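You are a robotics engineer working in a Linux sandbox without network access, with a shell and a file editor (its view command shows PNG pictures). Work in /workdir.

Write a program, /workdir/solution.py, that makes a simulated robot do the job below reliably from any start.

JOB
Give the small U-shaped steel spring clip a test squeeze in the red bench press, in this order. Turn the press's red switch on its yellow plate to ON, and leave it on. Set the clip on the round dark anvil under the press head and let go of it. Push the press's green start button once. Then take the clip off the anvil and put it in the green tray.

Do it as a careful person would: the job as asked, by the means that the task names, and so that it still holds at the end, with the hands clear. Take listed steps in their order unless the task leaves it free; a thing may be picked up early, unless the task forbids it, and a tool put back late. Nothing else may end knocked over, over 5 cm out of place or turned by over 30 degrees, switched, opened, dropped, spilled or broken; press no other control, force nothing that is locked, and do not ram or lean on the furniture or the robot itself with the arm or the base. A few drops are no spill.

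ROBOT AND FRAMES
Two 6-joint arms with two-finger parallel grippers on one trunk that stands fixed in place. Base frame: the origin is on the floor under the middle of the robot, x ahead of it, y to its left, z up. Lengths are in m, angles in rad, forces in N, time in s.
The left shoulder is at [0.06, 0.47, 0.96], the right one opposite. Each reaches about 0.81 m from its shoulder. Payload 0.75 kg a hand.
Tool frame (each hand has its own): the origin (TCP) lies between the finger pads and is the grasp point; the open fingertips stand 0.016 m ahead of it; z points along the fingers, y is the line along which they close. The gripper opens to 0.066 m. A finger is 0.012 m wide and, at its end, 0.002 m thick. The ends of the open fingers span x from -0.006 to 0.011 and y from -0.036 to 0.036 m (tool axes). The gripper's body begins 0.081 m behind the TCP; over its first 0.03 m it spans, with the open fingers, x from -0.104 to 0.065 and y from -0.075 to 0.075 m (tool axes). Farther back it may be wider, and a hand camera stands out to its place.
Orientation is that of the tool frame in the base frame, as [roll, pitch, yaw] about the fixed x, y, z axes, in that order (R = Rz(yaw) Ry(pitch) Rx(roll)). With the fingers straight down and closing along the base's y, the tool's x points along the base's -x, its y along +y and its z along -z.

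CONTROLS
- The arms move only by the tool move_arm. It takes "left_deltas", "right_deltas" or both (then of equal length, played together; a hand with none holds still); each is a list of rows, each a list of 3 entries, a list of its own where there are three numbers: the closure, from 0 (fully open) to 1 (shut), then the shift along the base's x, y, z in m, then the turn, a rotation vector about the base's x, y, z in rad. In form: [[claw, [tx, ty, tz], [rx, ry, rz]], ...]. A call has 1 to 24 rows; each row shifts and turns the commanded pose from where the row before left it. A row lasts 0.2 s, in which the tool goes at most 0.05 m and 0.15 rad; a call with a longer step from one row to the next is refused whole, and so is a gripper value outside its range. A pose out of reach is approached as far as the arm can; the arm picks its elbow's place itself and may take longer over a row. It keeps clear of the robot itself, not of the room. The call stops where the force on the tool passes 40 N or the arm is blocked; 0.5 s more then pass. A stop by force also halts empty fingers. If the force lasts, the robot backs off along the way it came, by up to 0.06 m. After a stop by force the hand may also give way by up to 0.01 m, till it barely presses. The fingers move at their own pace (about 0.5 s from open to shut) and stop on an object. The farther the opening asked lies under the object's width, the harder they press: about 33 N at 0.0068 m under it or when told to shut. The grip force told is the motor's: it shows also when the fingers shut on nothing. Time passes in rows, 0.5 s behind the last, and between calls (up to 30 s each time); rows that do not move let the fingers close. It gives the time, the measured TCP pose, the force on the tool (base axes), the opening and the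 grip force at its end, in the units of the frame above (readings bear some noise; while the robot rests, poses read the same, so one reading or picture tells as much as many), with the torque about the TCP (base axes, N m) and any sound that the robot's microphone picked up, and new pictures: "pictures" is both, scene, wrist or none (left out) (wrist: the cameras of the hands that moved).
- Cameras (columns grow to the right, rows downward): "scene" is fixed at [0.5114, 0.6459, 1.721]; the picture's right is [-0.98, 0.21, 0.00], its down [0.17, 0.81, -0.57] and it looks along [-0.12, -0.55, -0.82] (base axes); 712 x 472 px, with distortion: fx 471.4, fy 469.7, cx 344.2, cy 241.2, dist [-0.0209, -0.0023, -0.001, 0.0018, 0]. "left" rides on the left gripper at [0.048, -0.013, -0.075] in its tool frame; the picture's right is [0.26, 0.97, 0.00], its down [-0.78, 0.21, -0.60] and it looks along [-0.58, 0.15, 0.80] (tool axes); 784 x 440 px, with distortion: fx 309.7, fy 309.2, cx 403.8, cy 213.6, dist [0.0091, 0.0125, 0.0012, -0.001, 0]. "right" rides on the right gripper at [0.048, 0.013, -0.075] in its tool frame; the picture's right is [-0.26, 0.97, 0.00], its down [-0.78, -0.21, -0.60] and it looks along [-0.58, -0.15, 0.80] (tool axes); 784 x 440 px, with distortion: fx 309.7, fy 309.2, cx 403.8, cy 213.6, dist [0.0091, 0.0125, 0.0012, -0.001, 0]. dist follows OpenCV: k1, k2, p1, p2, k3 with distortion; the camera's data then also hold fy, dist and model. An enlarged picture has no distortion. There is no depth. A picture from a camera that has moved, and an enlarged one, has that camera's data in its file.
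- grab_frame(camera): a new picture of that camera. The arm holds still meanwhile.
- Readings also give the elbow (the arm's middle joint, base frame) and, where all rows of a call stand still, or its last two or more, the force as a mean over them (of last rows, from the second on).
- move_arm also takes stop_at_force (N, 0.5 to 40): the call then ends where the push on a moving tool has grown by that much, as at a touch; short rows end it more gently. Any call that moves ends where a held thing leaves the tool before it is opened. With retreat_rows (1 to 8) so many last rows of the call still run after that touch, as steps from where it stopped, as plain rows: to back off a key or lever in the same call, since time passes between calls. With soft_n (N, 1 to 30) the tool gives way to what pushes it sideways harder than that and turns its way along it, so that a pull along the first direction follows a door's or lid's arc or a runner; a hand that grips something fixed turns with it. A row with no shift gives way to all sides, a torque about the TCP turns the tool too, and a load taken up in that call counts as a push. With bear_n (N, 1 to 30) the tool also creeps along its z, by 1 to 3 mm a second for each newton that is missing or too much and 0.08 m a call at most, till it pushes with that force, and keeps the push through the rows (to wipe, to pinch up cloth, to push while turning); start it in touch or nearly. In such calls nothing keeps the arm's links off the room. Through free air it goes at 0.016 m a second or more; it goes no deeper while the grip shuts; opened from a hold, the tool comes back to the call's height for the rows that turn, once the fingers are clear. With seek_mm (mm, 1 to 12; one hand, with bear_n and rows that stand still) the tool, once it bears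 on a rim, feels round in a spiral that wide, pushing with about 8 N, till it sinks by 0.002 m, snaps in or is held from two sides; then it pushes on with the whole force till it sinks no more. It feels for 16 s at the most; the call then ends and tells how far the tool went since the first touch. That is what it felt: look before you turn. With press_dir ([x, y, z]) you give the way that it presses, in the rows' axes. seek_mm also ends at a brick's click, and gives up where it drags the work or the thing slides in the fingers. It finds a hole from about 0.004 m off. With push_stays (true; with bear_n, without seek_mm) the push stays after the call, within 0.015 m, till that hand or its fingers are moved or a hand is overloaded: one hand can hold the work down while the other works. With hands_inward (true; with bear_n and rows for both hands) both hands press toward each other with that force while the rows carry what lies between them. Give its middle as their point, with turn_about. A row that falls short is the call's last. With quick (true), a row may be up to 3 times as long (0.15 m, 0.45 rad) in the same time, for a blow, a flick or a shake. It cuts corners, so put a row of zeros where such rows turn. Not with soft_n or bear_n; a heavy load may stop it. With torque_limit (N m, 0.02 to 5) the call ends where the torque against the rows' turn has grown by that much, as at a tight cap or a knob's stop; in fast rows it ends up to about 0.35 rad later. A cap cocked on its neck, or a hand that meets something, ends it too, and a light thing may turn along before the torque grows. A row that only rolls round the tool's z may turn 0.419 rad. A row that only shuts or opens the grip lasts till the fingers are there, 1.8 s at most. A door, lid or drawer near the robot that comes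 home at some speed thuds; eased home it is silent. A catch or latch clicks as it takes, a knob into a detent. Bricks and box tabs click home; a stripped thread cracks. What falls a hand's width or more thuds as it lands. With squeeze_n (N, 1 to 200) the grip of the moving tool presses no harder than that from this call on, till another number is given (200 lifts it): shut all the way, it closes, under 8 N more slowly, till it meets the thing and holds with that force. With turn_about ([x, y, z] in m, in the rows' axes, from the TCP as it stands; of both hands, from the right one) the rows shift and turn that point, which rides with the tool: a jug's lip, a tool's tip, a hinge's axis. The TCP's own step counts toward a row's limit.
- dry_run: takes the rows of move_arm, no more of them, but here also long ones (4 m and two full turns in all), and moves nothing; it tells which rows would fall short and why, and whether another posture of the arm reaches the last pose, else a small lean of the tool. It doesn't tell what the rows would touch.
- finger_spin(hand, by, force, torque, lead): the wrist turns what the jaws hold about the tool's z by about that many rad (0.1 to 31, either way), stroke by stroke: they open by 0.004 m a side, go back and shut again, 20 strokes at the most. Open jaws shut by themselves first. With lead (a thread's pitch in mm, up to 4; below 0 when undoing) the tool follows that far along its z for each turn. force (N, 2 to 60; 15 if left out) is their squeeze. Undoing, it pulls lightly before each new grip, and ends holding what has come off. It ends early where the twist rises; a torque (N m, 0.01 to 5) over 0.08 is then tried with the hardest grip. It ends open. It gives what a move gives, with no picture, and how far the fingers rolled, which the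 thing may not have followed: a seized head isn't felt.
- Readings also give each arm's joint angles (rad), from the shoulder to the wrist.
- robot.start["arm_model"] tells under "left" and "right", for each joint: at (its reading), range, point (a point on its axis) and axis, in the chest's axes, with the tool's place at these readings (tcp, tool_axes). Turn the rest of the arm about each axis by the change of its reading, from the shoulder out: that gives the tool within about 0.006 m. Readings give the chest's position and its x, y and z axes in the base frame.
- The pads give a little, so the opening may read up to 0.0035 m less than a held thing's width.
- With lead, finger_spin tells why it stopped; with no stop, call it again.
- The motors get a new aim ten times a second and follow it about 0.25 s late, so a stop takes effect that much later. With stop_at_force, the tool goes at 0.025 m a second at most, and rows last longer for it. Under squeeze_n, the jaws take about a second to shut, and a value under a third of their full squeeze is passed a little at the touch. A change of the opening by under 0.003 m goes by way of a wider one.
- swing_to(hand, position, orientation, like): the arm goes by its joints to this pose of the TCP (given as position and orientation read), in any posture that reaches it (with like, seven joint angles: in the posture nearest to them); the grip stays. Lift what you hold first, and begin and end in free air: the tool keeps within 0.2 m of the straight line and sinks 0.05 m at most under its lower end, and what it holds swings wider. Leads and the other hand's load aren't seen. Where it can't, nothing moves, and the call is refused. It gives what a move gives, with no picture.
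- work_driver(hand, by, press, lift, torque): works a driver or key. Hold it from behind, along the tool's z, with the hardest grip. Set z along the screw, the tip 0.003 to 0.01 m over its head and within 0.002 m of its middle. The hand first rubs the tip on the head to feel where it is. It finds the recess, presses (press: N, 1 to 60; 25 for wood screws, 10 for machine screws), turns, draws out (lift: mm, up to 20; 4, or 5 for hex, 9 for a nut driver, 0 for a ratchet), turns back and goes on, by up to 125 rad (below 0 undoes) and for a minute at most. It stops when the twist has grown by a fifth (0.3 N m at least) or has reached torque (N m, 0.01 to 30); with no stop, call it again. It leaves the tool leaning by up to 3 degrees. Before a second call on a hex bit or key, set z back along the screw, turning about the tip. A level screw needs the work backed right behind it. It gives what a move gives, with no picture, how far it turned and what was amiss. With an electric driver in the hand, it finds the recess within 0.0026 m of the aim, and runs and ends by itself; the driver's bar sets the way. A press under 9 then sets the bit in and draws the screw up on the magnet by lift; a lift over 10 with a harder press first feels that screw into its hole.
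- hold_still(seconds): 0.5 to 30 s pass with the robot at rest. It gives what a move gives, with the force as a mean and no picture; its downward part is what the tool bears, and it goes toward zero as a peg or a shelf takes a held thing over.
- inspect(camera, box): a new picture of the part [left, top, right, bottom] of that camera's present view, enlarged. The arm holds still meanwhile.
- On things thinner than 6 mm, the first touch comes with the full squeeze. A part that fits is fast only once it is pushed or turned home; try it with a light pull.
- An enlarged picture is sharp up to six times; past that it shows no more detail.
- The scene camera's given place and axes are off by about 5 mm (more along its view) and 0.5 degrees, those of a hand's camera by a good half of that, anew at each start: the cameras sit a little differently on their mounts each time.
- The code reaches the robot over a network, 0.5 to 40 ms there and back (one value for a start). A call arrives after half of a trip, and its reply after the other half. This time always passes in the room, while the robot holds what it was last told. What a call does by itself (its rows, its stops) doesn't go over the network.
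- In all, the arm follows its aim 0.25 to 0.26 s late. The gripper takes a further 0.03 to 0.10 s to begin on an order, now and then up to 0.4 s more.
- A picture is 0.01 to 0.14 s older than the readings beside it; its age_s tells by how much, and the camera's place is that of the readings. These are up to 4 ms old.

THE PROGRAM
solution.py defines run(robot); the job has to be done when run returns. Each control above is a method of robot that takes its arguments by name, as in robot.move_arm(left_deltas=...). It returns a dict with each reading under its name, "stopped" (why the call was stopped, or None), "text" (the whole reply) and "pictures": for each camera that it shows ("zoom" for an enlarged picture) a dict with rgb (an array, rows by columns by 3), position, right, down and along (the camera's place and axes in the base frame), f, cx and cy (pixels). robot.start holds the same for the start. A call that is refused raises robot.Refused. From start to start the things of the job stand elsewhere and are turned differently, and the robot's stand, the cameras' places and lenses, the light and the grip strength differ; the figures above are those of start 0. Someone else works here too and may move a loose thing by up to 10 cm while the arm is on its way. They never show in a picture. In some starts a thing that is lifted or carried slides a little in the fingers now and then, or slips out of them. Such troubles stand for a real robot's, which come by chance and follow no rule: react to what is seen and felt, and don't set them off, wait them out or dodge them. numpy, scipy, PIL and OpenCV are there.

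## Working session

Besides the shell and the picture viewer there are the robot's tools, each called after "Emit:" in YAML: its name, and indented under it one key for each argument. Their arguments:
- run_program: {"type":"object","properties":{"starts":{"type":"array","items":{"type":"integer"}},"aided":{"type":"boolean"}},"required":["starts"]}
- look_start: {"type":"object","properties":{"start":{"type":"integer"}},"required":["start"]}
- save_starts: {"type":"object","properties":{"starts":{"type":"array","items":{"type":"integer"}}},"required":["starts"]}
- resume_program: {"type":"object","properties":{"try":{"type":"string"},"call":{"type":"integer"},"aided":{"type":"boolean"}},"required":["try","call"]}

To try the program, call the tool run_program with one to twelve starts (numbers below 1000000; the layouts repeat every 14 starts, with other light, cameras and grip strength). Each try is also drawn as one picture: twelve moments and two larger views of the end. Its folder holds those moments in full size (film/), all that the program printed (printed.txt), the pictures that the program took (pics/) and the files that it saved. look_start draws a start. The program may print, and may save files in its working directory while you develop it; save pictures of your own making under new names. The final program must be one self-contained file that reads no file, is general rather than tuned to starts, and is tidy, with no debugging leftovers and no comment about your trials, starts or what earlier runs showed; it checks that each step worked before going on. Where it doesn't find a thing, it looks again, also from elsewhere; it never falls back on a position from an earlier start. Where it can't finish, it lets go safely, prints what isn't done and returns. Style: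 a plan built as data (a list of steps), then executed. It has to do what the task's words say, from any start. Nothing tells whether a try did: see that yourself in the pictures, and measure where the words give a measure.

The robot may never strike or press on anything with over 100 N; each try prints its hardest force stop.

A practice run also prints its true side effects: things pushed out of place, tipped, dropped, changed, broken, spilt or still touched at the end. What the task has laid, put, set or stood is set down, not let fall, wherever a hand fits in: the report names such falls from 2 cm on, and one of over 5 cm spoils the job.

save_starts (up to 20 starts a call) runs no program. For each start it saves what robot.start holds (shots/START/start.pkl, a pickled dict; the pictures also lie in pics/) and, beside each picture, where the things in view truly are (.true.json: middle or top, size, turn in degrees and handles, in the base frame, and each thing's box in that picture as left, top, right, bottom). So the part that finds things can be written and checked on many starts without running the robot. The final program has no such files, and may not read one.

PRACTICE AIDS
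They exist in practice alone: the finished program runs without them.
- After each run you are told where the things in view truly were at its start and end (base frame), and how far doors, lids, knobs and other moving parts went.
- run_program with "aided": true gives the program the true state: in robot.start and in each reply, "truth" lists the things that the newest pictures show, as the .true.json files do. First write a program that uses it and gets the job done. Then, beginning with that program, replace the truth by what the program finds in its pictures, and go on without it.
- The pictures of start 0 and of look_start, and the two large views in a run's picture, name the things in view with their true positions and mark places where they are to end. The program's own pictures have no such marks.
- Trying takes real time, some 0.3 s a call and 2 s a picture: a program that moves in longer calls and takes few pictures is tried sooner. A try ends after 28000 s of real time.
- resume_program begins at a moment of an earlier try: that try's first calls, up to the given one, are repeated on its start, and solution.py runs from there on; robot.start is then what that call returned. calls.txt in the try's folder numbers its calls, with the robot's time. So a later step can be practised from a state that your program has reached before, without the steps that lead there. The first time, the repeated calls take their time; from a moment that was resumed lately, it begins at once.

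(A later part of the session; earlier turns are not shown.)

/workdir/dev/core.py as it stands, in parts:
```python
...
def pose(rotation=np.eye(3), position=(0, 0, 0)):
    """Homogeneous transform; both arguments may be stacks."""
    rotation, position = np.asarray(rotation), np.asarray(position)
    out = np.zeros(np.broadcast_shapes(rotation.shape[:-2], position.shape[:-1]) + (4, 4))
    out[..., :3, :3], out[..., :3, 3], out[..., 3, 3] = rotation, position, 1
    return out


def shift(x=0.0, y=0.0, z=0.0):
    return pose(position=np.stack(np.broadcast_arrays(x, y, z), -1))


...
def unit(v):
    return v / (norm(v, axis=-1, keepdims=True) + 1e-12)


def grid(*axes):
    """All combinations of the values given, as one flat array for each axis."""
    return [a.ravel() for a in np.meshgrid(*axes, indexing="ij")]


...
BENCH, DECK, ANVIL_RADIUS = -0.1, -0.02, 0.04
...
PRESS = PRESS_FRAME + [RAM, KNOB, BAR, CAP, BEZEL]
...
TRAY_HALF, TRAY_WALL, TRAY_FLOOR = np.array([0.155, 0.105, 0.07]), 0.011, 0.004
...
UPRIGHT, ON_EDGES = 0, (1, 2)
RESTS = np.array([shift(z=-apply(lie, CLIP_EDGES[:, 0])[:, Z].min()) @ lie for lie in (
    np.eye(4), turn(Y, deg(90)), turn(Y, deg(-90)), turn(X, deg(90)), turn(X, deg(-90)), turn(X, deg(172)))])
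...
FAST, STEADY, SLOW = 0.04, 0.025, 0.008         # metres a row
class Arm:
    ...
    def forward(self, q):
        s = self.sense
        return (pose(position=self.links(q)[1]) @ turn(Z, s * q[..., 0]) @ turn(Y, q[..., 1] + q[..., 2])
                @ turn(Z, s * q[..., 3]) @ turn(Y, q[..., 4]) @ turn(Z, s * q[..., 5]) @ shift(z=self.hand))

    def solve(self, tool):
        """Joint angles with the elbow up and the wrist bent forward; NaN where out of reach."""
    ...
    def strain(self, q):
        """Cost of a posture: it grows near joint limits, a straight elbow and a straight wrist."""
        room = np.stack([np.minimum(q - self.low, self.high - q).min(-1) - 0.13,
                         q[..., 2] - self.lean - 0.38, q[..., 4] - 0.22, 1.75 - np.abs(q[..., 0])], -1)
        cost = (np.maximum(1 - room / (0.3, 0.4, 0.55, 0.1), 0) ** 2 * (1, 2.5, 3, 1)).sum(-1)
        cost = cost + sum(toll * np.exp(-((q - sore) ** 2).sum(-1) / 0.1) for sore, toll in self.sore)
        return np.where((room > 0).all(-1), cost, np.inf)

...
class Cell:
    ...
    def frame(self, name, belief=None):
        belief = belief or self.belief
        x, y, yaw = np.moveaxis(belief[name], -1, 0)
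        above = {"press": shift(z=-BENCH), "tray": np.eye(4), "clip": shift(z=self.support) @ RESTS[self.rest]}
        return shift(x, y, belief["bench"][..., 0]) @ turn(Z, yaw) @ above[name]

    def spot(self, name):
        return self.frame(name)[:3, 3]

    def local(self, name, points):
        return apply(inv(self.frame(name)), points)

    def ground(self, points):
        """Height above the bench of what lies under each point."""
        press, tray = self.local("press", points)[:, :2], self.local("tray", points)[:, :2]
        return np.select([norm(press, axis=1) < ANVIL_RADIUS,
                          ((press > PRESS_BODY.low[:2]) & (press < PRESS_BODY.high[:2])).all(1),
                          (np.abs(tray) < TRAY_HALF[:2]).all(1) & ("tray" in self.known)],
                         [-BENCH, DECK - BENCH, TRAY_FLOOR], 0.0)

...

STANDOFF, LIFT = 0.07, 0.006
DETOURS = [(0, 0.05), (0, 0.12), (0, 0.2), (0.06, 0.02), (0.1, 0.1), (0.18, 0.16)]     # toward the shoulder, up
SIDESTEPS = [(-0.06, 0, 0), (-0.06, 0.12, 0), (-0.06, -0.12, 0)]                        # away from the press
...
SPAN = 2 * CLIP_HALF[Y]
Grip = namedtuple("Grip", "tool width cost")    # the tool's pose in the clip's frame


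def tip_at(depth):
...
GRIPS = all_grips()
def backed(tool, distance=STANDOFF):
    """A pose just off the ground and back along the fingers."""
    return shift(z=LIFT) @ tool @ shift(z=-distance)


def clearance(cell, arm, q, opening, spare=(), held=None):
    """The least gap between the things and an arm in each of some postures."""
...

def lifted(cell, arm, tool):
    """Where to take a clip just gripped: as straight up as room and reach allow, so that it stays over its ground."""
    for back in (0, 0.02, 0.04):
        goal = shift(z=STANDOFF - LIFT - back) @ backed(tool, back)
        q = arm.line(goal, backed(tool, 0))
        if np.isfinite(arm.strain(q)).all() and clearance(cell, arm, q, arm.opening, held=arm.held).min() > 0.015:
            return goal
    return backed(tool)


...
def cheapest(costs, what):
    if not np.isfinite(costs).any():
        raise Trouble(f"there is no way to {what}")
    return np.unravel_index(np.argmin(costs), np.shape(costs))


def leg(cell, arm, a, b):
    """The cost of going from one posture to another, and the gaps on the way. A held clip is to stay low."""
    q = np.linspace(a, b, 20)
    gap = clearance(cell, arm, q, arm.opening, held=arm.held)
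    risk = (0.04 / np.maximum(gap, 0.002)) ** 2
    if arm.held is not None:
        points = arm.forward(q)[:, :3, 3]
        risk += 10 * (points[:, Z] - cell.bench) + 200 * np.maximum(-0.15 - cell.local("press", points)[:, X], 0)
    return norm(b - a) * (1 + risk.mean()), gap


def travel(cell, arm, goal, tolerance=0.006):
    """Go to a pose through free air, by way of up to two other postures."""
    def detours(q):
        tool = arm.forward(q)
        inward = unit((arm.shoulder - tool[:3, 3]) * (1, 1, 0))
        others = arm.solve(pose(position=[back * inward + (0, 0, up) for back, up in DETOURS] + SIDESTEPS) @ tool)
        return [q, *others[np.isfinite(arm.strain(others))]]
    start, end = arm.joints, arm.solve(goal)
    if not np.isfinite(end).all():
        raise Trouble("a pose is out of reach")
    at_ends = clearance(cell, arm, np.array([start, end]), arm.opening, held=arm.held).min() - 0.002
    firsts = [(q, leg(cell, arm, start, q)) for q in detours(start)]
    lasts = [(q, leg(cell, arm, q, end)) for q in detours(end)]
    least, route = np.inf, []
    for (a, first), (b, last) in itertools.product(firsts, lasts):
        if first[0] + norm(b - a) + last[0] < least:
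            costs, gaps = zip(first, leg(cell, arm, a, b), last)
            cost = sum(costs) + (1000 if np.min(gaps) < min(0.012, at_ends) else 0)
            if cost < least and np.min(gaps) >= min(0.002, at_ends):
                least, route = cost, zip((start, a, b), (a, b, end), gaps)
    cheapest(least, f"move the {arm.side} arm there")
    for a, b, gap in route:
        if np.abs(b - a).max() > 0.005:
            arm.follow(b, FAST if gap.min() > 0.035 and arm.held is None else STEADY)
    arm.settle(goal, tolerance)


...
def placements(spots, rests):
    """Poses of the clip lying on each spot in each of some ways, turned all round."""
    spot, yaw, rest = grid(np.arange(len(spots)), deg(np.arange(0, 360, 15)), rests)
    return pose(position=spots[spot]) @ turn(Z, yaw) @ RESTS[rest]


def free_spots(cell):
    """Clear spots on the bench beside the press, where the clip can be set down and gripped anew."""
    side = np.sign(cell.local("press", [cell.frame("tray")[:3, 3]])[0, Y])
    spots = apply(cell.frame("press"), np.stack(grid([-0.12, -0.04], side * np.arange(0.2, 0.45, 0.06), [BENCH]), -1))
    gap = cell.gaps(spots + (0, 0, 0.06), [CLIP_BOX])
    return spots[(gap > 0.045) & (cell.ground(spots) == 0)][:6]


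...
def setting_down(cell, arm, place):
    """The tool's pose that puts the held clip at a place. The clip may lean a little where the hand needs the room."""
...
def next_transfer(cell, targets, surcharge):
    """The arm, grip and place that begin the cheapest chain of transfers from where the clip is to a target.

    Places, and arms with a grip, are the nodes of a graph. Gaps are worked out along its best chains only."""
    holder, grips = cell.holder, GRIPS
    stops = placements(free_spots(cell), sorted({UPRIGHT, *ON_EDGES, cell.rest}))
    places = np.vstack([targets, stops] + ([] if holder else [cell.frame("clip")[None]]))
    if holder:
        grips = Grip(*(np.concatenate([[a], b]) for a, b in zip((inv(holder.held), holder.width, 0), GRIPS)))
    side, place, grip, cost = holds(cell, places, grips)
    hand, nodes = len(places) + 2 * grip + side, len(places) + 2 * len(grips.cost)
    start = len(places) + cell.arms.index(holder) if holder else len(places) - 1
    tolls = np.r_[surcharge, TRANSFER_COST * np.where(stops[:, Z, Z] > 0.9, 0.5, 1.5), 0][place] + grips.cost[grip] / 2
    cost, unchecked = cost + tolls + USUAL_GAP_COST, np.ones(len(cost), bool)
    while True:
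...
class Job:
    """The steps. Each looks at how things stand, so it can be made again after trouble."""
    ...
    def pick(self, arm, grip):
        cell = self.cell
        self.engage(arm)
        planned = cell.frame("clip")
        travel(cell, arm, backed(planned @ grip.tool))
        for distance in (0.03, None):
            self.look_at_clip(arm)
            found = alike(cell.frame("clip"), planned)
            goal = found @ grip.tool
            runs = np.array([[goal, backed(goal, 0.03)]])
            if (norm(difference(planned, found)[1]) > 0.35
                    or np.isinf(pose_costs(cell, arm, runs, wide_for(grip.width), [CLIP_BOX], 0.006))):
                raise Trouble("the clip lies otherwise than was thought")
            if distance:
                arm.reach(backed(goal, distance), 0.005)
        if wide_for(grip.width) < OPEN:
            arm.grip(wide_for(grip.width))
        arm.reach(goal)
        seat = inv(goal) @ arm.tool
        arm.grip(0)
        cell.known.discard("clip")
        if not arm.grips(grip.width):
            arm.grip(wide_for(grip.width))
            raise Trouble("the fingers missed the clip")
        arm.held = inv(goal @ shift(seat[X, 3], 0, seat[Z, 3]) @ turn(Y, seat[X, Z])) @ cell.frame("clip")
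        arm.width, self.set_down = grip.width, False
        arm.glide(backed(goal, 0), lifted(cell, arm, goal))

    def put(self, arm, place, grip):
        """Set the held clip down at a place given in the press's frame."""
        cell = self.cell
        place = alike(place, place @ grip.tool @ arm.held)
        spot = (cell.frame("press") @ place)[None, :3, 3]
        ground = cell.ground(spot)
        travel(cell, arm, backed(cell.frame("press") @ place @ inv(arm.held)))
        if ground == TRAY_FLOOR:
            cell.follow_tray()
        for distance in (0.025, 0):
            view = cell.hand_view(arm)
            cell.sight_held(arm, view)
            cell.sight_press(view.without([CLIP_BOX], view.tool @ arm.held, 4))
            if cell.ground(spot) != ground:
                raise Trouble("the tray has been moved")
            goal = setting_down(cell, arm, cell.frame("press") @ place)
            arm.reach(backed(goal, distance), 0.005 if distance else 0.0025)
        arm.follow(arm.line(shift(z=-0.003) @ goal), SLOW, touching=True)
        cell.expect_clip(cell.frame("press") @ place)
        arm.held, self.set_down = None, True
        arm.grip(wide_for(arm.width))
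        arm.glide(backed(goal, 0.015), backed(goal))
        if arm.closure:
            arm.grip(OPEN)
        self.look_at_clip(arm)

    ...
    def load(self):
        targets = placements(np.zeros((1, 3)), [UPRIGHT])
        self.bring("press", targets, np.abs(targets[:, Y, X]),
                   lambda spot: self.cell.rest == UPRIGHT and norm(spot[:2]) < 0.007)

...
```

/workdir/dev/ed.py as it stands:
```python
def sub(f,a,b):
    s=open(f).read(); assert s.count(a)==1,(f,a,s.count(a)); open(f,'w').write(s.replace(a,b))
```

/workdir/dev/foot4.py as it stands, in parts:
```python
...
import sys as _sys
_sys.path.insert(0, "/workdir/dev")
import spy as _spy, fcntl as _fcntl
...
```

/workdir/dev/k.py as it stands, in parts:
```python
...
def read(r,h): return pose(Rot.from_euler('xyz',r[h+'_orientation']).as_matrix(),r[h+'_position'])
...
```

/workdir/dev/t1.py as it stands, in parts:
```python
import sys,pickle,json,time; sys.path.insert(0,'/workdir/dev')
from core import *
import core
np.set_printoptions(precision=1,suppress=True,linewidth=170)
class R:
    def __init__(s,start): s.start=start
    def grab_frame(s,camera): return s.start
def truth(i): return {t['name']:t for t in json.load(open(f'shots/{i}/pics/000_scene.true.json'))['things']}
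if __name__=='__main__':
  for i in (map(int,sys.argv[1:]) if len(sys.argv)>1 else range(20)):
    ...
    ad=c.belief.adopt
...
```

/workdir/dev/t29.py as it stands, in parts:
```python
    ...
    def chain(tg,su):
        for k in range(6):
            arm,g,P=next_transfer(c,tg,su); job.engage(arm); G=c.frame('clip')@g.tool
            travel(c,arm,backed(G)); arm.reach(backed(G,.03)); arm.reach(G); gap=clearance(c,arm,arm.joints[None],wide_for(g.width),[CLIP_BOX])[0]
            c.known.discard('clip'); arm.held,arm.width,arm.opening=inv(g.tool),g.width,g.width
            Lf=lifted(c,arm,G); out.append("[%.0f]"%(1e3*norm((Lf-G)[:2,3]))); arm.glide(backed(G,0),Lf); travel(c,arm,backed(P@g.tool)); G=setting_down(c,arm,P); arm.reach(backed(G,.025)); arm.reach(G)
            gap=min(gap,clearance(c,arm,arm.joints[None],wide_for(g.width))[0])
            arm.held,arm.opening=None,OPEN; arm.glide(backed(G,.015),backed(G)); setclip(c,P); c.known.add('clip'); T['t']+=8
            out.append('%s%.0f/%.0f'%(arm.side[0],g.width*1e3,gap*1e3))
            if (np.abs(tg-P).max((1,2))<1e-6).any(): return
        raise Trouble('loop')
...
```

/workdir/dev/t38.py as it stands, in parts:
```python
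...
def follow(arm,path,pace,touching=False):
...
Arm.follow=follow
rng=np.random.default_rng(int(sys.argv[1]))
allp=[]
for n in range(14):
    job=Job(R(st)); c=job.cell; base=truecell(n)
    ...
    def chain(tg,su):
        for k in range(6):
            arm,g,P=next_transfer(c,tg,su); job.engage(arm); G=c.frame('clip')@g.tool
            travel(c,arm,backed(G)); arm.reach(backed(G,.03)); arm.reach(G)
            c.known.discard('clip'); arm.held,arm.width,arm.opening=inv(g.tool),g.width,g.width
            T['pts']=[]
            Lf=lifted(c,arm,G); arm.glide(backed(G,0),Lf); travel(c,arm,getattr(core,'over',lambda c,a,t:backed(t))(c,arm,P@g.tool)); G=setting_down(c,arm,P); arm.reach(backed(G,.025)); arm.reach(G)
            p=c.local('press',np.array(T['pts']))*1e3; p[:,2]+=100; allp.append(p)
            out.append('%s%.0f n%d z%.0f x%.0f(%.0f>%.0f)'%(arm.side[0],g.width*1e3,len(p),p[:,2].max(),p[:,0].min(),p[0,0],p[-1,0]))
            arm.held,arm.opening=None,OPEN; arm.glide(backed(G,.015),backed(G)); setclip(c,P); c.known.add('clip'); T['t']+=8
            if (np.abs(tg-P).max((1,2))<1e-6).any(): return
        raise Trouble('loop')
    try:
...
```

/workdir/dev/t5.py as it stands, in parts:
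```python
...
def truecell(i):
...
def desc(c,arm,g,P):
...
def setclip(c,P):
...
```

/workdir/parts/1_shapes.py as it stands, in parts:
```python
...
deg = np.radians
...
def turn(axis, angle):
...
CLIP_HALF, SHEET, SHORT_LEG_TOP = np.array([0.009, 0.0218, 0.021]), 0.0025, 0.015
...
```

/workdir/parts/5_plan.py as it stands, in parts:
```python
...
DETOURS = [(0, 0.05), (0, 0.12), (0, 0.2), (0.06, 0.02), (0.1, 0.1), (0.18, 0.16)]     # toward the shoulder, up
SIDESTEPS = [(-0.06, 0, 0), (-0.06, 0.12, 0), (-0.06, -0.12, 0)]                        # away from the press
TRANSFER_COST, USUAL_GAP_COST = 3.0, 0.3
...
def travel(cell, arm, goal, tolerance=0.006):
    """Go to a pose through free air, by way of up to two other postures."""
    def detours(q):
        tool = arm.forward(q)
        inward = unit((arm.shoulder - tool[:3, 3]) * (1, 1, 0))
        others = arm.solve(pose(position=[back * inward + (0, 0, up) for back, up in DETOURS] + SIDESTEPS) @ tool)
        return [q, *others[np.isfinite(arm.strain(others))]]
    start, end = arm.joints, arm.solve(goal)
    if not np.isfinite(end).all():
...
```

```bash
cd /workdir; cp -r parts /tmp/parts_v7; cat > /tmp/e1.py <<'E'
import sys; sys.path.insert(0,'/workdir/dev')
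from ed import sub
f='/workdir/parts/5_plan.py'
sub(f,'''STANDOFF, LIFT = 0.07, 0.006
''','''STANDOFF, HOVER, LIFT = 0.07, 0.04, 0.006
BENCH_EDGE = -0.21                                                                      # before the anvil
''')
sub(f,'''def lifted(cell, arm, tool):
    """Where to take a clip just gripped: as straight up as room and reach allow, so that it stays over its ground."""
    for back in (0, 0.02, 0.04):
        goal = shift(z=STANDOFF - LIFT - back) @ backed(tool, back)
''','''def hovering(cell, arm, tool):
    """A pose that holds the clip off its ground, as straight above it as room and reach allow."""
    for back in (0, 0.02, 0.04):
        goal = shift(z=HOVER - 0.4 * back) @ backed(tool, back)
''')
sub(f,'''def leg(cell, arm, a, b):
    """The cost of going from one posture to another, and the gaps on the way. A held clip is to stay low."""
    q = np.linspace(a, b, 20)
    gap = clearance(cell, arm, q, arm.opening, held=arm.held)
    risk = (0.04 / np.maximum(gap, 0.002)) ** 2
    if arm.held is not None:
        points = arm.forward(q)[:, :3, 3]
        risk += 10 * (points[:, Z] - cell.bench) + 200 * np.maximum(-0.15 - cell.local("press", points)[:, X], 0)
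    return norm(b - a) * (1 + risk.mean()), gap
''','''def leg(cell, arm, a, b):
    """A way from one posture to another. A held clip is to go straight, low and well inside the bench's edge."""
    q = np.linspace(a, b, 20)
    risk = 0
    if arm.held is not None:
        tools = arm.forward(q)
        straight = arm.solve(pose(tools[:, :3, :3], np.linspace(tools[0, :3, 3], tools[-1, :3, 3], len(q))))
        if np.abs(straight - q).max() < 0.7 and np.isfinite(arm.strain(straight[1:-1])).all():
            q = straight
        x, _, z = (cell.local("press", arm.forward(q)[:, :3, 3]) - (BENCH_EDGE, 0, BENCH)).T
        risk = 10 * z + 200 * np.maximum(0.02 + 0.6 * z - x, 0)
    gap = clearance(cell, arm, q, arm.opening, held=arm.held)
    return Leg(norm(b - a) * np.mean(1 + risk + (0.04 / np.maximum(gap, 0.002)) ** 2), gap.min(), q[1:])
''')
sub(f,'''Grip = namedtuple("Grip", "tool width cost")    # the tool's pose in the clip's frame
''','''Grip = namedtuple("Grip", "tool width cost")    # the tool's pose in the clip's frame
Leg = namedtuple("Leg", "cost gap path")
''')
sub(f,'''    firsts = [(q, leg(cell, arm, start, q)) for q in detours(start)]
    lasts = [(q, leg(cell, arm, q, end)) for q in detours(end)]
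    least, route = np.inf, []
    for (a, first), (b, last) in itertools.product(firsts, lasts):
        if first[0] + norm(b - a) + last[0] < least:
            costs, gaps = zip(first, leg(cell, arm, a, b), last)
            cost = sum(costs) + (1000 if np.min(gaps) < min(0.012, at_ends) else 0)
            if cost < least and np.min(gaps) >= min(0.002, at_ends):
                least, route = cost, zip((start, a, b), (a, b, end), gaps)
    cheapest(least, f"move the {arm.side} arm there")
    for a, b, gap in route:
        if np.abs(b - a).max() > 0.005:
            arm.follow(b, FAST if gap.min() > 0.035 and arm.held is None else STEADY)
''','''    firsts = [(q, leg(cell, arm, start, q)) for q in detours(start)]
    lasts = [(q, leg(cell, arm, q, end)) for q in detours(end)]
    least, route = np.inf, []
    for (a, first), (b, last) in itertools.product(firsts, lasts):
        if first.cost + norm(b - a) + last.cost < least:
            legs = first, leg(cell, arm, a, b), last
            costs, gaps, _ = zip(*legs)
            cost = sum(costs) + (1000 if min(gaps) < min(0.012, at_ends) else 0)
            if cost < least and min(gaps) >= min(0.002, at_ends):
                least, route = cost, legs
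    cheapest(least, f"move the {arm.side} arm there")
    for _, gap, path in route:
        if np.ptp(path, axis=0).max() > 0.005:
            arm.follow(path, FAST if gap > 0.035 and arm.held is None else STEADY)
''')
sub(f,'''    stops = placements(free_spots(cell), sorted({UPRIGHT, *ON_EDGES, cell.rest}))
''','''    stops = placements(free_spots(cell), range(len(RESTS)) if holder else sorted({UPRIGHT, *ON_EDGES, cell.rest}))
''')
f='/workdir/parts/6_job.py'
sub(f,'lifted(cell, arm, goal))','hovering(cell, arm, goal))')
sub(f,'travel(cell, arm, backed(cell.frame("press") @ place @ inv(arm.held)))','travel(cell, arm, hovering(cell, arm, cell.frame("press") @ place @ inv(arm.held)))')
E
python3 /tmp/e1.py; bash dev/build.sh; grep -n "lifted" dev/*.py | grep -v core.py | cut -c1-60
sed -i 's/lifted(c,arm,G)/hovering(c,arm,G)/' dev/t29.py dev/t30.py dev/t38.py
sed -i "s/travel(c,arm,backed(P@g.tool))/travel(c,arm,hovering(c,arm,P@g.tool))/" dev/t29.py dev/t30.py
sed -i "s/getattr(core,'over',lambda c,a,t:backed(t))/hovering/" dev/t38.py
time python3 dev/t38.py 1 2>&1 | tail -16
```

```text
dev/t29.py:31:            Lf=lifted(c,arm,G); out.append("[%
dev/t30.py:33:            Lf=lifted(c,arm,G); out.append("[%
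dev/t38.py:27:            Lf=lifted(c,arm,G); arm.glide(back
0 l44 n37 z67 x-126(-64>-120) ; r44 n33 z157 x-120(-120>0) ; |82| ; r44 n37 z157 x-142(0>-120) ; l44 n46 z171 x-120(-120>126)
1 l44 n89 z257 x-129(-92>0) ; |65| ; l44 n85 z157 x-123(0>199)
2 r44 n38 z157 x-145(-145>0) ; |42| ; r44 n37 z157 x-142(0>-120) ; l44 n42 z171 x-120(-120>98)
3 l44 n65 z157 x-4(12>0) ; |49| ; r44 n74 z317 x-145(0>-120) ; l44 n54 z121 x-120(-120>194)
4 l44 n26 z87 x-122(-27>-120) ; r44 n64 z157 x-120(-120>-0) ; |90| ; r44 n68 z157 x-120(0>-120) ; l44 n37 z171 x-120(-120>166)
5 l44 n86 z87 x-137(-78>-120) ; r44 n33 z157 x-120(-120>0) ; |98| ; r44 n37 z157 x-142(0>-120) ; l44 n111 z171 x-120(-120>144)
6 l44 n34 z157 x-154(-154>0) ; |46| ; r44 n74 z317 x-145(0>-120) ; l44 n99 z171 x-120(-120>179)
7 l18 n54 z117 x-120(50>-120) ; r44 n34 z157 x-120(-120>0) ; |88| ; r44 n38 z157 x-142(0>-120) ; l44 n39 z121 x-120(-120>121)
8 l44 n24 z67 x-120(-105>-120) ; r44 n32 z157 x-120(-120>0) ; |78| ; r44 n36 z157 x-139(0>-120) ; l44 n43 z171 x-120(-120>44)
9 l44 n32 z67 x-126(-53>-120) ; r44 n33 z157 x-120(-120>0) ; |79| ; r44 n37 z157 x-142(0>-120) ; l44 n105 z171 x-120(-120>194)
10 l44 n35 z67 x-126(-126>-120) ; r44 n34 z157 x-120(-120>0) ; |80| ; r44 n38 z157 x-142(0>-120) ; l44 n53 z171 x-120(-120>247)
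11 l44 n29 z67 x-131(57>-120) ; r44 n33 z157 x-120(-120>0) ; |80| ; r44 n37 z157 x-142(0>-120) ; l44 n40 z129 x-120(-120>183)
12 l2 n29 z67 x-134(-3>-120) ; r44 n34 z157 x-120(-120>0) ; |80| ; r44 n38 z157 x-142(0>-120) ; l44 n32 z121 x-120(-120>34)
13 l44 n49 z67 x-148(-148>-120) ; r44 n33 z157 x-120(-120>0) ; |84| ; r44 n37 z157 x-142(0>-120) ; l44 n41 z171 x-120(-120>130)
rows 2405 z>150: 383 z>180: 106 x<-110: 853 x<-150 7 risky 101
real	1m12.794s
user	1m10.765s
sys	0m2.216s
```

```bash
cd /workdir; cat > dev/t39.py <<'E'
from t5 import *
import core
st=pickle.load(open('shots/0/start.pkl','rb'))
n=int(sys.argv[1])
job=Job(R(st)); c=job.cell; base=truecell(n)
for k in ('press','tray','clip'): c.belief[k][:]=base.belief[k]
c.known={'press','tray','clip'}
print('press',c.belief['press'][:2]*100,'tray',c.local('press',[c.spot('tray')])*100, np.degrees(c.belief['tray'][2]))
print((c.local('press',free_spots(c))*100).tolist())
print([ (s.low.round(3).tolist(),s.high.round(3).tolist()) for s in PRESS][:4], TRAY_HALF)
setclip(c,c.frame('press')@placements(np.zeros((1,3)),[UPRIGHT])[0])
tr=placements(np.stack(grid([-0.08,-.04,0,.04,0.08],[-0.035,0,0.035],[TRAY_FLOOR]),-1),[UPRIGHT])
arm,g,P=next_transfer(c,c.frame('tray')@tr,5*norm(tr[:,:2,3],axis=1))
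print(desc(c,arm,g,P))
G=c.frame('clip')@g.tool; c.known.discard('clip'); arm.held,arm.width,arm.opening=inv(g.tool),g.width,g.width
a=arm.solve(hovering(c,arm,G)); b=arm.solve(hovering(c,arm,P@g.tool)); print(np.degrees(a),np.degrees(b))
L=leg(c,arm,a,b)
for q in L.path:
    T=arm.forward(q); print(c.local('press',[T[:3,3]])[0]*1e3,'h%.0f d%.0f'%(np.degrees(np.arctan2(T[1,2],T[0,2])),np.degrees(np.arcsin(-T[2,2]))),'gap %.0f'%(1e3*clearance(c,arm,q,arm.opening,held=arm.held)),np.degrees(q).round())
E
python3 dev/t39.py 3
```

```text
press [51. -7.] tray [[ 21.5  51.2 -10. ]] -122.0
[[-12.0, 20.0, -9.999999999999998], [-12.0, 26.0, -9.999999999999998], [-12.0, 32.0, -9.999999999999998], [-12.0, 38.0, -9.999999999999998], [-12.0, 44.0, -9.999999999999998], [-3.9999999999999982, 20.0, -9.999999999999998]]
[([-0.101, -0.11, -0.1], [0.26, 0.11, -0.02]), ([-0.079, -0.132, -0.1], [0.261, 0.132, -0.097]), ([0.13, -0.04, -0.02], [0.251, 0.04, 0.231]), ([-0.04, -0.04, 0.14], [0.14, 0.04, 0.231])] [0.2 0.1 0.1]
r w44 k0.0 (0.50,-0.07) h   0 d 25 U s0.0 c 9 -> (0.38,0.13) h  30 d 25 U s0.2 c 9
[ 63.6  21.3  88.6 -72.2  58.4  98.9] [ 71.7  44.5  66.3 -75.6  38.5  92.4]
[-73.   10.4  66.3] h2 d25 gap 39 [ 64.  22.  88. -73.  57.  99.]
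[-75.9  20.7  61.5] h3 d25 gap 37 [ 65.  23.  87. -73.  56.  99.]
[-78.8  31.1  56.8] h5 d25 gap 35 [ 65.  24.  87. -73.  55.  99.]
[-81.8  41.4  52.1] h6 d25 gap 34 [ 66.  25.  86. -74.  54.  99.]
[-84.7  51.8  47.4] h8 d25 gap 34 [ 66.  26.  85. -74.  53.  99.]
[-87.6  62.1  42.7] h9 d25 gap 31 [ 67.  27.  84. -74.  52.  99.]
[-90.6  72.5  38. ] h11 d25 gap 26 [ 67.  29.  83. -75.  51.  99.]
[-93.5  82.8  33.3] h13 d25 gap 21 [ 68.  30.  82. -75.  50.  99.]
[-96.4  93.2  28.5] h14 d25 gap 17 [ 68.  31.  81. -75.  49.  99.]
[-99.4 103.5  23.8] h16 d25 gap 12 [ 69.  32.  80. -76.  48.  98.]
[-102.3  113.9   19.1] h17 d25 gap 7 [ 69.  33.  79. -76.  47.  98.]
[-105.2  124.2   14.4] h19 d25 gap 2 [ 70.  35.  78. -76.  46.  98.]
[-108.1  134.6    9.7] h21 d25 gap 9 [ 70.  36.  76. -76.  45.  97.]
[-111.1  144.9    5. ] h22 d25 gap 17 [ 70.  37.  75. -76.  44.  97.]
[-114.   155.3    0.3] h24 d25 gap 22 [ 71.  39.  73. -76.  43.  96.]
[-116.9  165.6   -4.5] h25 d25 gap 28 [ 71.  40.  72. -76.  42.  95.]
[-119.9  176.    -9.2] h27 d25 gap 37 [ 71.  41.  70. -76.  41.  94.]
[-122.8  186.3  -13.9] h28 d25 gap 44 [ 71.  43.  68. -76.  40.  94.]
[-125.7  196.7  -18.6] h30 d25 gap 44 [ 72.  44.  66. -76.  38.  92.]
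```

```bash
cd /workdir; python3 - <<'E'
s=open('dev/t38.py').read()
s=s.replace("for n in range(14):","for n in (map(int,sys.argv[2:]) if len(sys.argv)>2 else range(14)):")
s=s.replace("            T['pts']=[]\n","""            T['pts']=[]
            if len(sys.argv)>2:
                print(desc(c,arm,g,P))
                a=arm.solve(hovering(c,arm,G)); b=arm.solve(hovering(c,arm,P@g.tool))
                for q in leg(c,arm,a,b).path[::2]:
                    W=arm.forward(q); print('     ',c.local('press',[W[:3,3]])[0]*1e3,'h%.0f d%.0f'%(np.degrees(np.arctan2(W[1,2],W[0,2])),np.degrees(np.arcsin(-W[2,2]))),'gap %.0f'%(1e3*clearance(c,arm,q,arm.opening,held=arm.held)),np.degrees(q).round())
""")
open('dev/t38.py','w').write(s)
E
python3 dev/t38.py 1 3 1 | cut -c1-150
```

```text
l w44 k0.0 (0.52,0.21) h  17 d 25 U s0.0 c 9 -> (0.51,-0.06) h -90 d 25 U s1.0 c 9
      [  5.1 272.4 -13.9] h21 d30 gap 52 [ 48.  26.  96. -72.  58. 105.]
      [  4.5 250.   -4.5] h26 d41 gap 51 [ 48.  29.  82. -53.  65.  78.]
      [  4.  227.5   5. ] h28 d53 gap 57 [ 47.  33.  68. -38.  72.  55.]
      [  3.4 205.   14.4] h24 d64 gap 62 [ 45.  37.  55. -24.  79.  36.]
      [  2.8 182.5  23.8] h4 d75 gap 60 [ 42.  40.  44. -11.  84.  19.]
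      [  2.3 160.   33.3] h-49 d76 gap 49 [39. 43. 38.  2. 86.  4.]
      [  1.7 137.5  42.7] h-79 d67 gap 42 [ 37.  43.  38.  16.  82. -11.]
      [  1.1 115.   52.1] h-88 d54 gap 37 [ 34.  41.  43.  30.  74. -30.]
      [ 0.6 92.5 61.5] h-90 d40 gap 45 [ 33.  40.  51.  46.  65. -54.]
      [ 0.  70.1 71. ] h-90 d25 gap 43 [ 33.  40.  58.  65.  57. -82.]
r w44 k0.0 (0.51,-0.08) h  90 d 25 U s0.0 c 9 -> (0.38,0.13) h  30 d 25 U s0.2 c 9
      [ -6.6 -56.   66.3] h92 d32 gap 31 [ 21.  27.  76.  60.  67. -84.]
      [-19.9 -27.9  56.8] h95 d46 gap -25 [ 28.  30.  66.  43.  70. -58.]
      [-33.1   0.1  47.4] h92 d59 gap -41 [ 35.  33.  56.  27.  74. -36.]
      [-46.3  28.2  38. ] h78 d69 gap -29 [ 43.  37.  48.  12.  77. -17.]
      [-59.6  56.3  28.5] h46 d72 gap -8 [50. 41. 44. -1. 78. -1.]
      [-72.8  84.4  19.1] h21 d66 gap 4 [ 57.  43.  43. -14.  75.  14.]
      [-86.  112.5   9.7] h14 d56 gap -4 [ 62.  43.  48. -27.  68.  29.]
      [-99.3 140.5   0.3] h16 d45 gap 6 [ 67.  43.  54. -40.  58.  47.]
      [-112.5  168.6   -9.2] h22 d35 gap 27 [ 70.  43.  61. -56.  48.  68.]
      [-125.7  196.7  -18.6] h30 d25 gap 44 [ 72.  44.  66. -76.  38.  92.]
l w44 k0.0 (0.40,0.13) h-150 d 55 F s0.0 c24 -> (0.70,0.41) h -32 d 55 F s0.0 c28
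      [-97.7 218.4 -19.4] h-145 d57 gap 50 [30. 35. 68. 30. 92. 64.]
      [-66.  247.7 -19. ] h-134 d59 gap 49 [26. 33. 70. 29. 88. 71.]
      [-34.3 277.  -18.5] h-122 d61 gap 49 [21. 32. 71. 28. 84. 78.]
      [ -2.6 306.3 -18.1] h-109 d63 gap 48 [17. 31. 72. 28. 79. 86.]
      [ 29.  335.6 -17.7] h-95 d64 gap 50 [13. 31. 71. 27. 75. 93.]
      [ 60.7 364.8 -17.3] h-80 d63 gap 26 [ 10.  32.  70.  27.  71. 102.]
      [ 92.4 394.1 -16.9] h-67 d62 gap -1 [  7.  33.  68.  26.  66. 110.]
      [124.1 423.4 -16.4] h-54 d60 gap -0 [  4.  35.  65.  25.  62. 119.]
      [155.8 452.7 -16. ] h-42 d58 gap 39 [  2.  38.  61.  24.  58. 129.]
      [187.5 482.  -15.6] h-32 d55 gap 54 [ -0.  41.  56.  22.  54. 139.]
3 l44 n65 z157 x-4(12>0) ; |49| ; r44 n74 z317 x-145(0>-120) ; l44 n54 z121 x-120(-120>194)
l w44 k0.0 (0.32,0.20) h-140 d 25 U s0.0 c 9 -> (0.40,-0.02) h  -0 d 25 U s0.0 c 9
      [-85.7 204.7 -13.9] h-146 d31 gap 51 [  25.   27.   93.   48.   97. -118.]
      [-84.  182.   -4.5] h-161 d43 gap 49 [ 33.  29.  81.  36. 101. -89.]
      [-82.2 159.2   5. ] h-178 d54 gap 13 [ 40.  32.  68.  24. 107. -62.]
      [-80.5 136.5  14.4] h157 d63 gap -5 [ 48.  36.  57.  12. 111. -39.]
      [-78.7 113.7  23.8] h121 d69 gap -26 [ 55.  39.  48.  -2. 114. -19.]
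      [-77.   91.   33.3] h78 d67 gap -11 [ 62.  41.  44. -16. 113.  -1.]
      [-75.3  68.2  42.7] h47 d60 gap -12 [ 67.  40.  46. -29. 106.  19.]
      [-73.5  45.5  52.1] h27 d49 gap 1 [ 72.  37.  53. -41.  96.  41.]
      [-71.8  22.7  61.5] h12 d37 gap 32 [ 76.  34.  62. -53.  85.  68.]
      [-70.1   0.   71. ] h-0 d25 gap 43 [ 79.  32.  72. -67.  74.  98.]
l w44 k0.0 (0.40,-0.02) h  -0 d 25 U s0.0 c 9 -> (0.60,0.46) h -57 d 25 U s0.0 c13
      [-57.9  27.8  65.9] h7 d32 gap 32 [ 76.  30.  70. -59.  78.  84.]
      [-33.7  83.5  55.8] h21 d47 gap -26 [ 68.  28.  68. -44.  84.  60.]
      [ -9.4 139.1  45.7] h37 d61 gap -7 [ 57.  27.  67. -29.  89.  38.]
      [ 14.9 194.8  35.6] h60 d75 gap 48 [ 45.  25.  68. -15.  91.  18.]
      [ 39.1 250.4  25.5] h140 d85 gap 62 [32. 24. 71. -1. 90. -3.]
      [ 63.4 306.1  15.4] h-135 d75 gap 62 [ 18.  24.  74.  13.  89. -24.]
      [ 87.6 361.7   5.3] h-110 d62 gap 34 [  5.  24.  78.  27.  86. -46.]
      [111.9 417.4  -4.8] h-92 d49 gap -1 [ -7.  26.  83.  40.  81. -69.]
      [136.2 473.  -14.9] h-74 d37 gap 17 [-17.  28.  88.  55.  76. -93.]
      [160.4 528.7 -25. ] h-57 d25 gap 23 [ -25.   31.   93.   73.   70. -119.]
1 l44 n89 z257 x-129(-92>0) ; |65| ; l44 n85 z157 x-123(0>199)
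rows 367 z>150: 118 z>180: 63 x<-110: 98 x<-150 0 risky 59
```

```bash
cd /workdir; cat > /tmp/e2.py <<'E'
import sys; sys.path.insert(0,'/workdir/dev')
from ed import sub
f='/workdir/parts/5_plan.py'
sub(f,'''    def detours(q):
        tool = arm.forward(q)
        inward = unit((arm.shoulder - tool[:3, 3]) * (1, 1, 0))
        others = arm.solve(pose(position=[back * inward + (0, 0, up) for back, up in DETOURS] + SIDESTEPS) @ tool)
        return [q, *others[np.isfinite(arm.strain(others))]]
''','''    def detours(q, other):
        tool = arm.forward(q)
        inward = unit((arm.shoulder - tool[:3, 3]) * (1, 1, 0))
        shifted = pose(position=[back * inward + (0, 0, up) for back, up in DETOURS] + SIDESTEPS) @ tool
        turned = shift(z=[0.03, 0.1]) @ pose(arm.forward(other)[:3, :3], tool[:3, 3])
        others = arm.solve(np.vstack([shifted, turned]))
        return [q, *others[np.isfinite(arm.strain(others))]]
''')
sub(f,'for q in detours(start)]','for q in detours(start, end)]')
sub(f,'for q in detours(end)]','for q in detours(end, start)]')
E
python3 /tmp/e2.py; bash dev/build.sh; time python3 dev/t38.py 1 2>&1 | tail -16
```

```text
0 l44 n37 z67 x-126(-64>-120) ; r44 n32 z157 x-120(-120>0) ; |81| ; r44 n36 z157 x-142(0>-120) ; l44 n48 z171 x-120(-120>126)
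1 l44 n97 z157 x-94(-92>0) ; |65| ; l44 n85 z157 x-123(0>199)
2 r44 n38 z157 x-145(-145>0) ; |42| ; r44 n37 z157 x-142(0>-120) ; l44 n44 z121 x-120(-120>98)
3 l44 n65 z157 x-4(12>0) ; |49| ; r44 n74 z317 x-145(0>-120) ; l44 n54 z121 x-120(-120>194)
4 l44 n26 z87 x-122(-27>-120) ; r44 n64 z157 x-120(-120>-0) ; |90| ; r44 n68 z157 x-120(0>-120) ; l44 n37 z171 x-120(-120>166)
5 l44 n86 z87 x-137(-78>-120) ; r44 n33 z157 x-120(-120>0) ; |98| ; r44 n37 z157 x-142(0>-120) ; l44 n111 z171 x-120(-120>144)
6 l44 n34 z157 x-154(-154>0) ; |46| ; r44 n74 z317 x-145(0>-120) ; l44 n99 z171 x-120(-120>179)
7 l18 n54 z117 x-120(50>-120) ; r44 n34 z157 x-120(-120>0) ; |88| ; r44 n38 z157 x-142(0>-120) ; l44 n39 z121 x-120(-120>121)
8 l44 n24 z67 x-120(-105>-120) ; r44 n32 z157 x-120(-120>0) ; |78| ; r44 n36 z157 x-139(0>-120) ; l44 n46 z171 x-120(-120>44)
9 l44 n32 z67 x-126(-53>-120) ; r44 n33 z157 x-120(-120>0) ; |79| ; r44 n37 z157 x-142(0>-120) ; l44 n105 z171 x-120(-120>194)
10 l44 n35 z67 x-126(-126>-120) ; r44 n35 z157 x-120(-120>0) ; |81| ; r44 n38 z157 x-142(0>-120) ; l44 n53 z171 x-120(-120>247)
11 l44 n29 z67 x-131(57>-120) ; r44 n32 z157 x-120(-120>0) ; |79| ; r44 n36 z157 x-142(0>-120) ; l44 n40 z129 x-120(-120>183)
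12 l2 n29 z67 x-134(-3>-120) ; r44 n34 z157 x-120(-120>0) ; |80| ; r44 n39 z157 x-142(0>-120) ; l44 n36 z117 x-120(-120>34)
13 l44 n49 z67 x-148(-148>-120) ; r44 n33 z157 x-120(-120>0) ; |84| ; r44 n37 z157 x-142(0>-120) ; l44 n41 z171 x-120(-120>130)
rows 2422 z>150: 334 z>180: 86 x<-110: 826 x<-150 7 risky 87
real	1m24.641s
user	1m22.562s
sys	0m2.276s
```

```bash
cd /workdir; cat > /tmp/e3.py <<'E'
import sys; sys.path.insert(0,'/workdir/dev')
from ed import sub
f='/workdir/parts/5_plan.py'
sub(f,'''SIDESTEPS = [(-0.06, 0, 0), (-0.06, 0.12, 0), (-0.06, -0.12, 0)]                        # away from the press''',
'''SIDESTEPS = [(-0.06, 0, 0), (-0.06, 0.12, 0), (-0.06, -0.12, 0), (-0.13, 0, -0.02)]     # away from the press''')
E
python3 /tmp/e3.py; bash dev/build.sh; time python3 dev/t38.py 1 2>&1 | tail -16
```

```text
0 l44 n37 z67 x-126(-64>-120) ; r44 n32 z157 x-120(-120>0) ; |81| ; r44 n36 z157 x-142(0>-120) ; l44 n48 z171 x-120(-120>126)
1 l44 n97 z157 x-94(-92>0) ; |65| ; l44 n85 z157 x-123(0>199)
2 r44 n38 z157 x-145(-145>0) ; |42| ; r44 n37 z157 x-142(0>-120) ; l44 n44 z121 x-120(-120>98)
3 l44 n65 z157 x-4(12>0) ; |49| ; r44 n74 z157 x-139(0>-120) ; l44 n54 z121 x-120(-120>194)
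4 l44 n26 z87 x-122(-27>-120) ; r44 n64 z157 x-120(-120>-0) ; |90| ; r44 n68 z157 x-120(0>-120) ; l44 n37 z171 x-120(-120>166)
5 l44 n86 z87 x-137(-78>-120) ; r44 n33 z157 x-120(-120>0) ; |98| ; r44 n37 z157 x-142(0>-120) ; l44 n111 z171 x-120(-120>144)
6 l44 n34 z157 x-154(-154>0) ; |46| ; r44 n74 z157 x-139(0>-120) ; l44 n99 z171 x-120(-120>179)
7 l18 n54 z117 x-120(50>-120) ; r44 n34 z157 x-120(-120>0) ; |88| ; r44 n38 z157 x-142(0>-120) ; l44 n39 z121 x-120(-120>121)
8 l44 n24 z67 x-120(-105>-120) ; r44 n32 z157 x-120(-120>0) ; |78| ; r44 n36 z157 x-139(0>-120) ; l44 n46 z171 x-120(-120>44)
9 l44 n32 z67 x-126(-53>-120) ; r44 n33 z157 x-120(-120>0) ; |79| ; r44 n37 z157 x-142(0>-120) ; l44 n105 z171 x-120(-120>194)
10 l44 n35 z67 x-126(-126>-120) ; r44 n35 z157 x-120(-120>0) ; |81| ; r44 n38 z157 x-142(0>-120) ; l44 n53 z171 x-120(-120>247)
11 l44 n29 z67 x-131(57>-120) ; r44 n32 z157 x-120(-120>0) ; |79| ; r44 n36 z157 x-142(0>-120) ; l44 n40 z129 x-120(-120>183)
12 l2 n29 z67 x-134(-3>-120) ; r44 n34 z157 x-120(-120>0) ; |80| ; r44 n39 z157 x-142(0>-120) ; l44 n36 z117 x-120(-120>34)
13 l44 n49 z67 x-148(-148>-120) ; r44 n33 z157 x-120(-120>0) ; |84| ; r44 n37 z157 x-142(0>-120) ; l44 n41 z171 x-120(-120>130)
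rows 2422 z>150: 246 z>180: 0 x<-110: 830 x<-150 7 risky 17
real	2m5.556s
user	2m2.164s
sys	0m3.236s
```

```bash
cd /workdir; sed 's/^rng=np.random/_tr=core.travel; TT=[]\ndef travel(*a):\n    t=time.process_time(); _tr(*a); TT.append((time.process_time()-t,a[1].held is not None))\nrng=np.random/' dev/t38.py > dev/t40.py; echo "TT=np.array(TT); print([(TT[TT[:,1]==k,0].mean().round(2),TT[TT[:,1]==k,0].max().round(2)) for k in (0,1)])" >> dev/t40.py; python3 dev/t40.py 1 | tail -1; (python3 dev/t30.py 5 14 none > /tmp/s1.txt 2>&1 &  python3 dev/t30.py 6 14 clip > /tmp/s2.txt 2>&1; wait); cut -d'|' -f2 /tmp/s1.txt /tmp/s2.txt
```

```text
[(np.float64(0.45), np.float64(1.61)), (np.float64(0.66), np.float64(1.72))]
 Sr [0] l44/24 [0] r44/9 Br@127 [63] r44/9 [0] l44/24
 Sl [0] l44/9 Bl@86 [63] l44/9
 Sr [0] r44/9 Br@85 [63] r44/9 [0] l44/24
 Sl [0] l44/9 Br@87 [63] r44/9 [0] l44/24
 Sr [0] r44/24 [0] r44/9 Br@111 [63] r44/9 [0] l44/24
 Sr [0] l44/24 [0] r44/9 Br@126 [63] r44/9 [0] l44/13
 Sl [0] l44/9 Br@92 [63] r44/9 [0] l44/24
 Sr [11] r2/7 [0] r44/9 Br@110 [63] r44/9 [0] l44/24
 Sl [0] l44/25 [0] r44/9 Br@115 [63] r44/9 [0] l44/24
 Sr [0] l44/24 [0] r44/9 Br@130 [63] r44/9 [0] l44/21
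 Sr [0] l44/24 [0] r44/9 Br@127 [63] r44/9 [0] l44/10
 Sr [0] l44/19 [0] r44/9 Br@134 [63] r44/9 [0] l44/8
 Sr [0] l2/18 [0] r44/9 Br@127 [63] r44/9 [0] l44/20
 Sr [0] l44/25 [0] r44/9 Br@124 [63] r44/9 [0] l44/24
 Sr [0] l44/24 [0] r44/9 Br@125 [63] r44/9 [0] l44/24
 Sl [0] l44/9 Bl@97 [63] l44/9
 Sr [0] l44/25 [0] r44/9 Br@126 [63] r44/9 [0] l44/24
 Sl [0] l44/13 [0] r44/9 Br@119 [63] r44/9 [0] l44/24
 Sr [0] l44/24 [0] r44/9 Br@132 [63] r44/9 [0] l44/24
 Sr [0] l44/24 [0] r44/9 Br@122 [63] r44/9 [0] l44/13
 Sl [0] l44/23 [0] r44/9 Br@114 [63] r44/9 [0] l44/24
 Sr [0] l44/24 [0] r44/9 Br@126 [63] r44/9 [0] l44/24
 Sl [0] l44/24 [0] r44/9 Br@118 [63] r44/9 [0] l44/24
 Sr [0] l44/24 [0] r44/9 Br@124 [63] r44/9 [0] l44/21
 Sr [0] l44/25 [0] r44/9 Br@125 [63] r44/9 [0] l44/10
 Sr [0] l18/18 [0] r44/9 Br@126 [63] r44/9 [0] l44/8
 Sr [0] l44/20 [0] r44/9 Br@127 [63] r44/9 [0] l44/20
 Sr [0] l44/25 [0] r44/9 Br@126 [63] r44/9 [0] l44/24
```

```bash
cd /workdir; sed -n 110,247p parts/1_shapes.py | grep -nE "RESTS|UPRIGHT|ON_EDGES" ; cat > dev/t41.py <<'E'
# next_transfer with a clip that has pivoted in the fingers
from t5 import *
rng=np.random.default_rng(int(sys.argv[1]))
for n in range(int(sys.argv[2])):
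    c=truecell(n%14); c.known.discard('clip'); arm=c.arms[rng.integers(2)]
    w=rng.choice([SPAN,2*CLIP_HALF[X],SHEET]); k=np.nonzero((GRIPS.width==w)&(GRIPS.tool[:,2,2]<-.4))[0]; k=rng.choice(k); tilt=rng.uniform(-50,50)
    arm.held=turn(Y,deg(tilt))@inv(GRIPS.tool[k]); arm.width=arm.opening=w
    if rng.random()<.5: a=placements(np.zeros((1,3)),[UPRIGHT]); tg,su=c.frame('press')@a,np.abs(a[:,1,0]); nm='anvil'
    else: a=placements(np.stack(grid([-0.08,-.04,0,.04,0.08],[-0.035,0,0.035],[TRAY_FLOOR]),-1),[UPRIGHT]); tg,su=c.frame('tray')@a,5*norm(a[:,:2,3],axis=1); nm='tray'
    t=time.time()
    try:
        arm,g,P=next_transfer(c,tg,su); G=setting_down(c,arm,P); r='rest %d at %s'%(np.argmax(RESTS[:,2,:3]@P[2,:3]),c.local('press',[P[:3,3]])[0]*100)
    except Trouble as e: r='TROUBLE '+str(e)
    print(n,arm.side,nm,'w%.0f d%.0f tilt %.0f'%(w*1e3,np.degrees(np.arcsin(-GRIPS.tool[k,2,2])),tilt),r,'t%.1f'%(time.time()-t),flush=True)
E
(python3 dev/t41.py 1 42 > /tmp/s1.txt & python3 dev/t41.py 2 42 > /tmp/s2.txt; wait); cat /tmp/s1.txt /tmp/s2.txt | grep -c rest;  cat /tmp/s1.txt /tmp/s2.txt | grep -v "rest 0" | head -40
```

```text
99:UPRIGHT, ON_EDGES = 0, (1, 2)
100:RESTS = np.array([shift(z=-apply(lie, CLIP_EDGES[:, 0])[:, Z].min()) @ lie for lie in (
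66
1 right tray w44 d75 tilt -8 TROUBLE there is no way to move the clip on from where it is t0.6
6 left tray w44 d25 tilt 48 TROUBLE there is no way to move the clip on from where it is t2.2
8 right anvil w44 d65 tilt 2 TROUBLE there is no way to move the clip on from where it is t0.7
13 left anvil w2 d25 tilt 25 rest 1 at [-12.   20.   -9.1] t1.4
15 right anvil w18 d75 tilt -31 TROUBLE there is no way to move the clip on from where it is t1.4
19 right tray w2 d55 tilt 31 TROUBLE there is no way to move the clip on from where it is t0.7
20 right anvil w44 d35 tilt 39 TROUBLE there is no way to move the clip on from where it is t0.4
21 left tray w18 d45 tilt -48 rest 4 at [-12.   44.   -7.8] t1.1
22 left tray w2 d35 tilt 39 TROUBLE there is no way to move the clip on from where it is t2.5
26 right anvil w44 d35 tilt -49 rest 1 at [-12.   20.   -9.1] t1.2
29 right tray w2 d55 tilt 13 TROUBLE there is no way to move the clip on from where it is t1.4
30 left tray w18 d25 tilt -30 TROUBLE there is no way to move the clip on from where it is t2.1
31 right anvil w44 d85 tilt -24 TROUBLE there is no way to move the clip on from where it is t0.7
41 left anvil w2 d25 tilt 29 rest 1 at [-12.   20.   -9.1] t1.5
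5 right anvil w18 d55 tilt -31 TROUBLE there is no way to move the clip on from where it is t0.4
8 right tray w44 d25 tilt -30 TROUBLE there is no way to move the clip on from where it is t0.6
13 left anvil w2 d25 tilt -28 rest 1 at [-12.   20.   -9.1] t1.2
14 right tray w44 d25 tilt -4 rest 1 at [-12.   20.   -9.1] t2.1
16 right anvil w18 d45 tilt -9 TROUBLE there is no way to move the clip on from where it is t1.2
17 right tray w2 d65 tilt -32 TROUBLE there is no way to move the clip on from where it is t1.4
24 left tray w44 d25 tilt -49 rest 1 at [-12.   32.   -9.1] t1.9
32 left tray w18 d55 tilt 40 TROUBLE there is no way to move the clip on from where it is t1.9
33 right tray w44 d75 tilt -45 TROUBLE there is no way to move the clip on from where it is t1.7
34 right tray w18 d35 tilt -25 TROUBLE there is no way to move the clip on from where it is t1.0
36 right anvil w2 d85 tilt 29 TROUBLE there is no way to move the clip on from where it is t0.7
37 right tray w2 d25 tilt 11 rest 2 at [-12.   20.   -9.1] t2.0
40 right tray w44 d45 tilt 41 rest 1 at [-12.   20.   -9.1] t2.0
```

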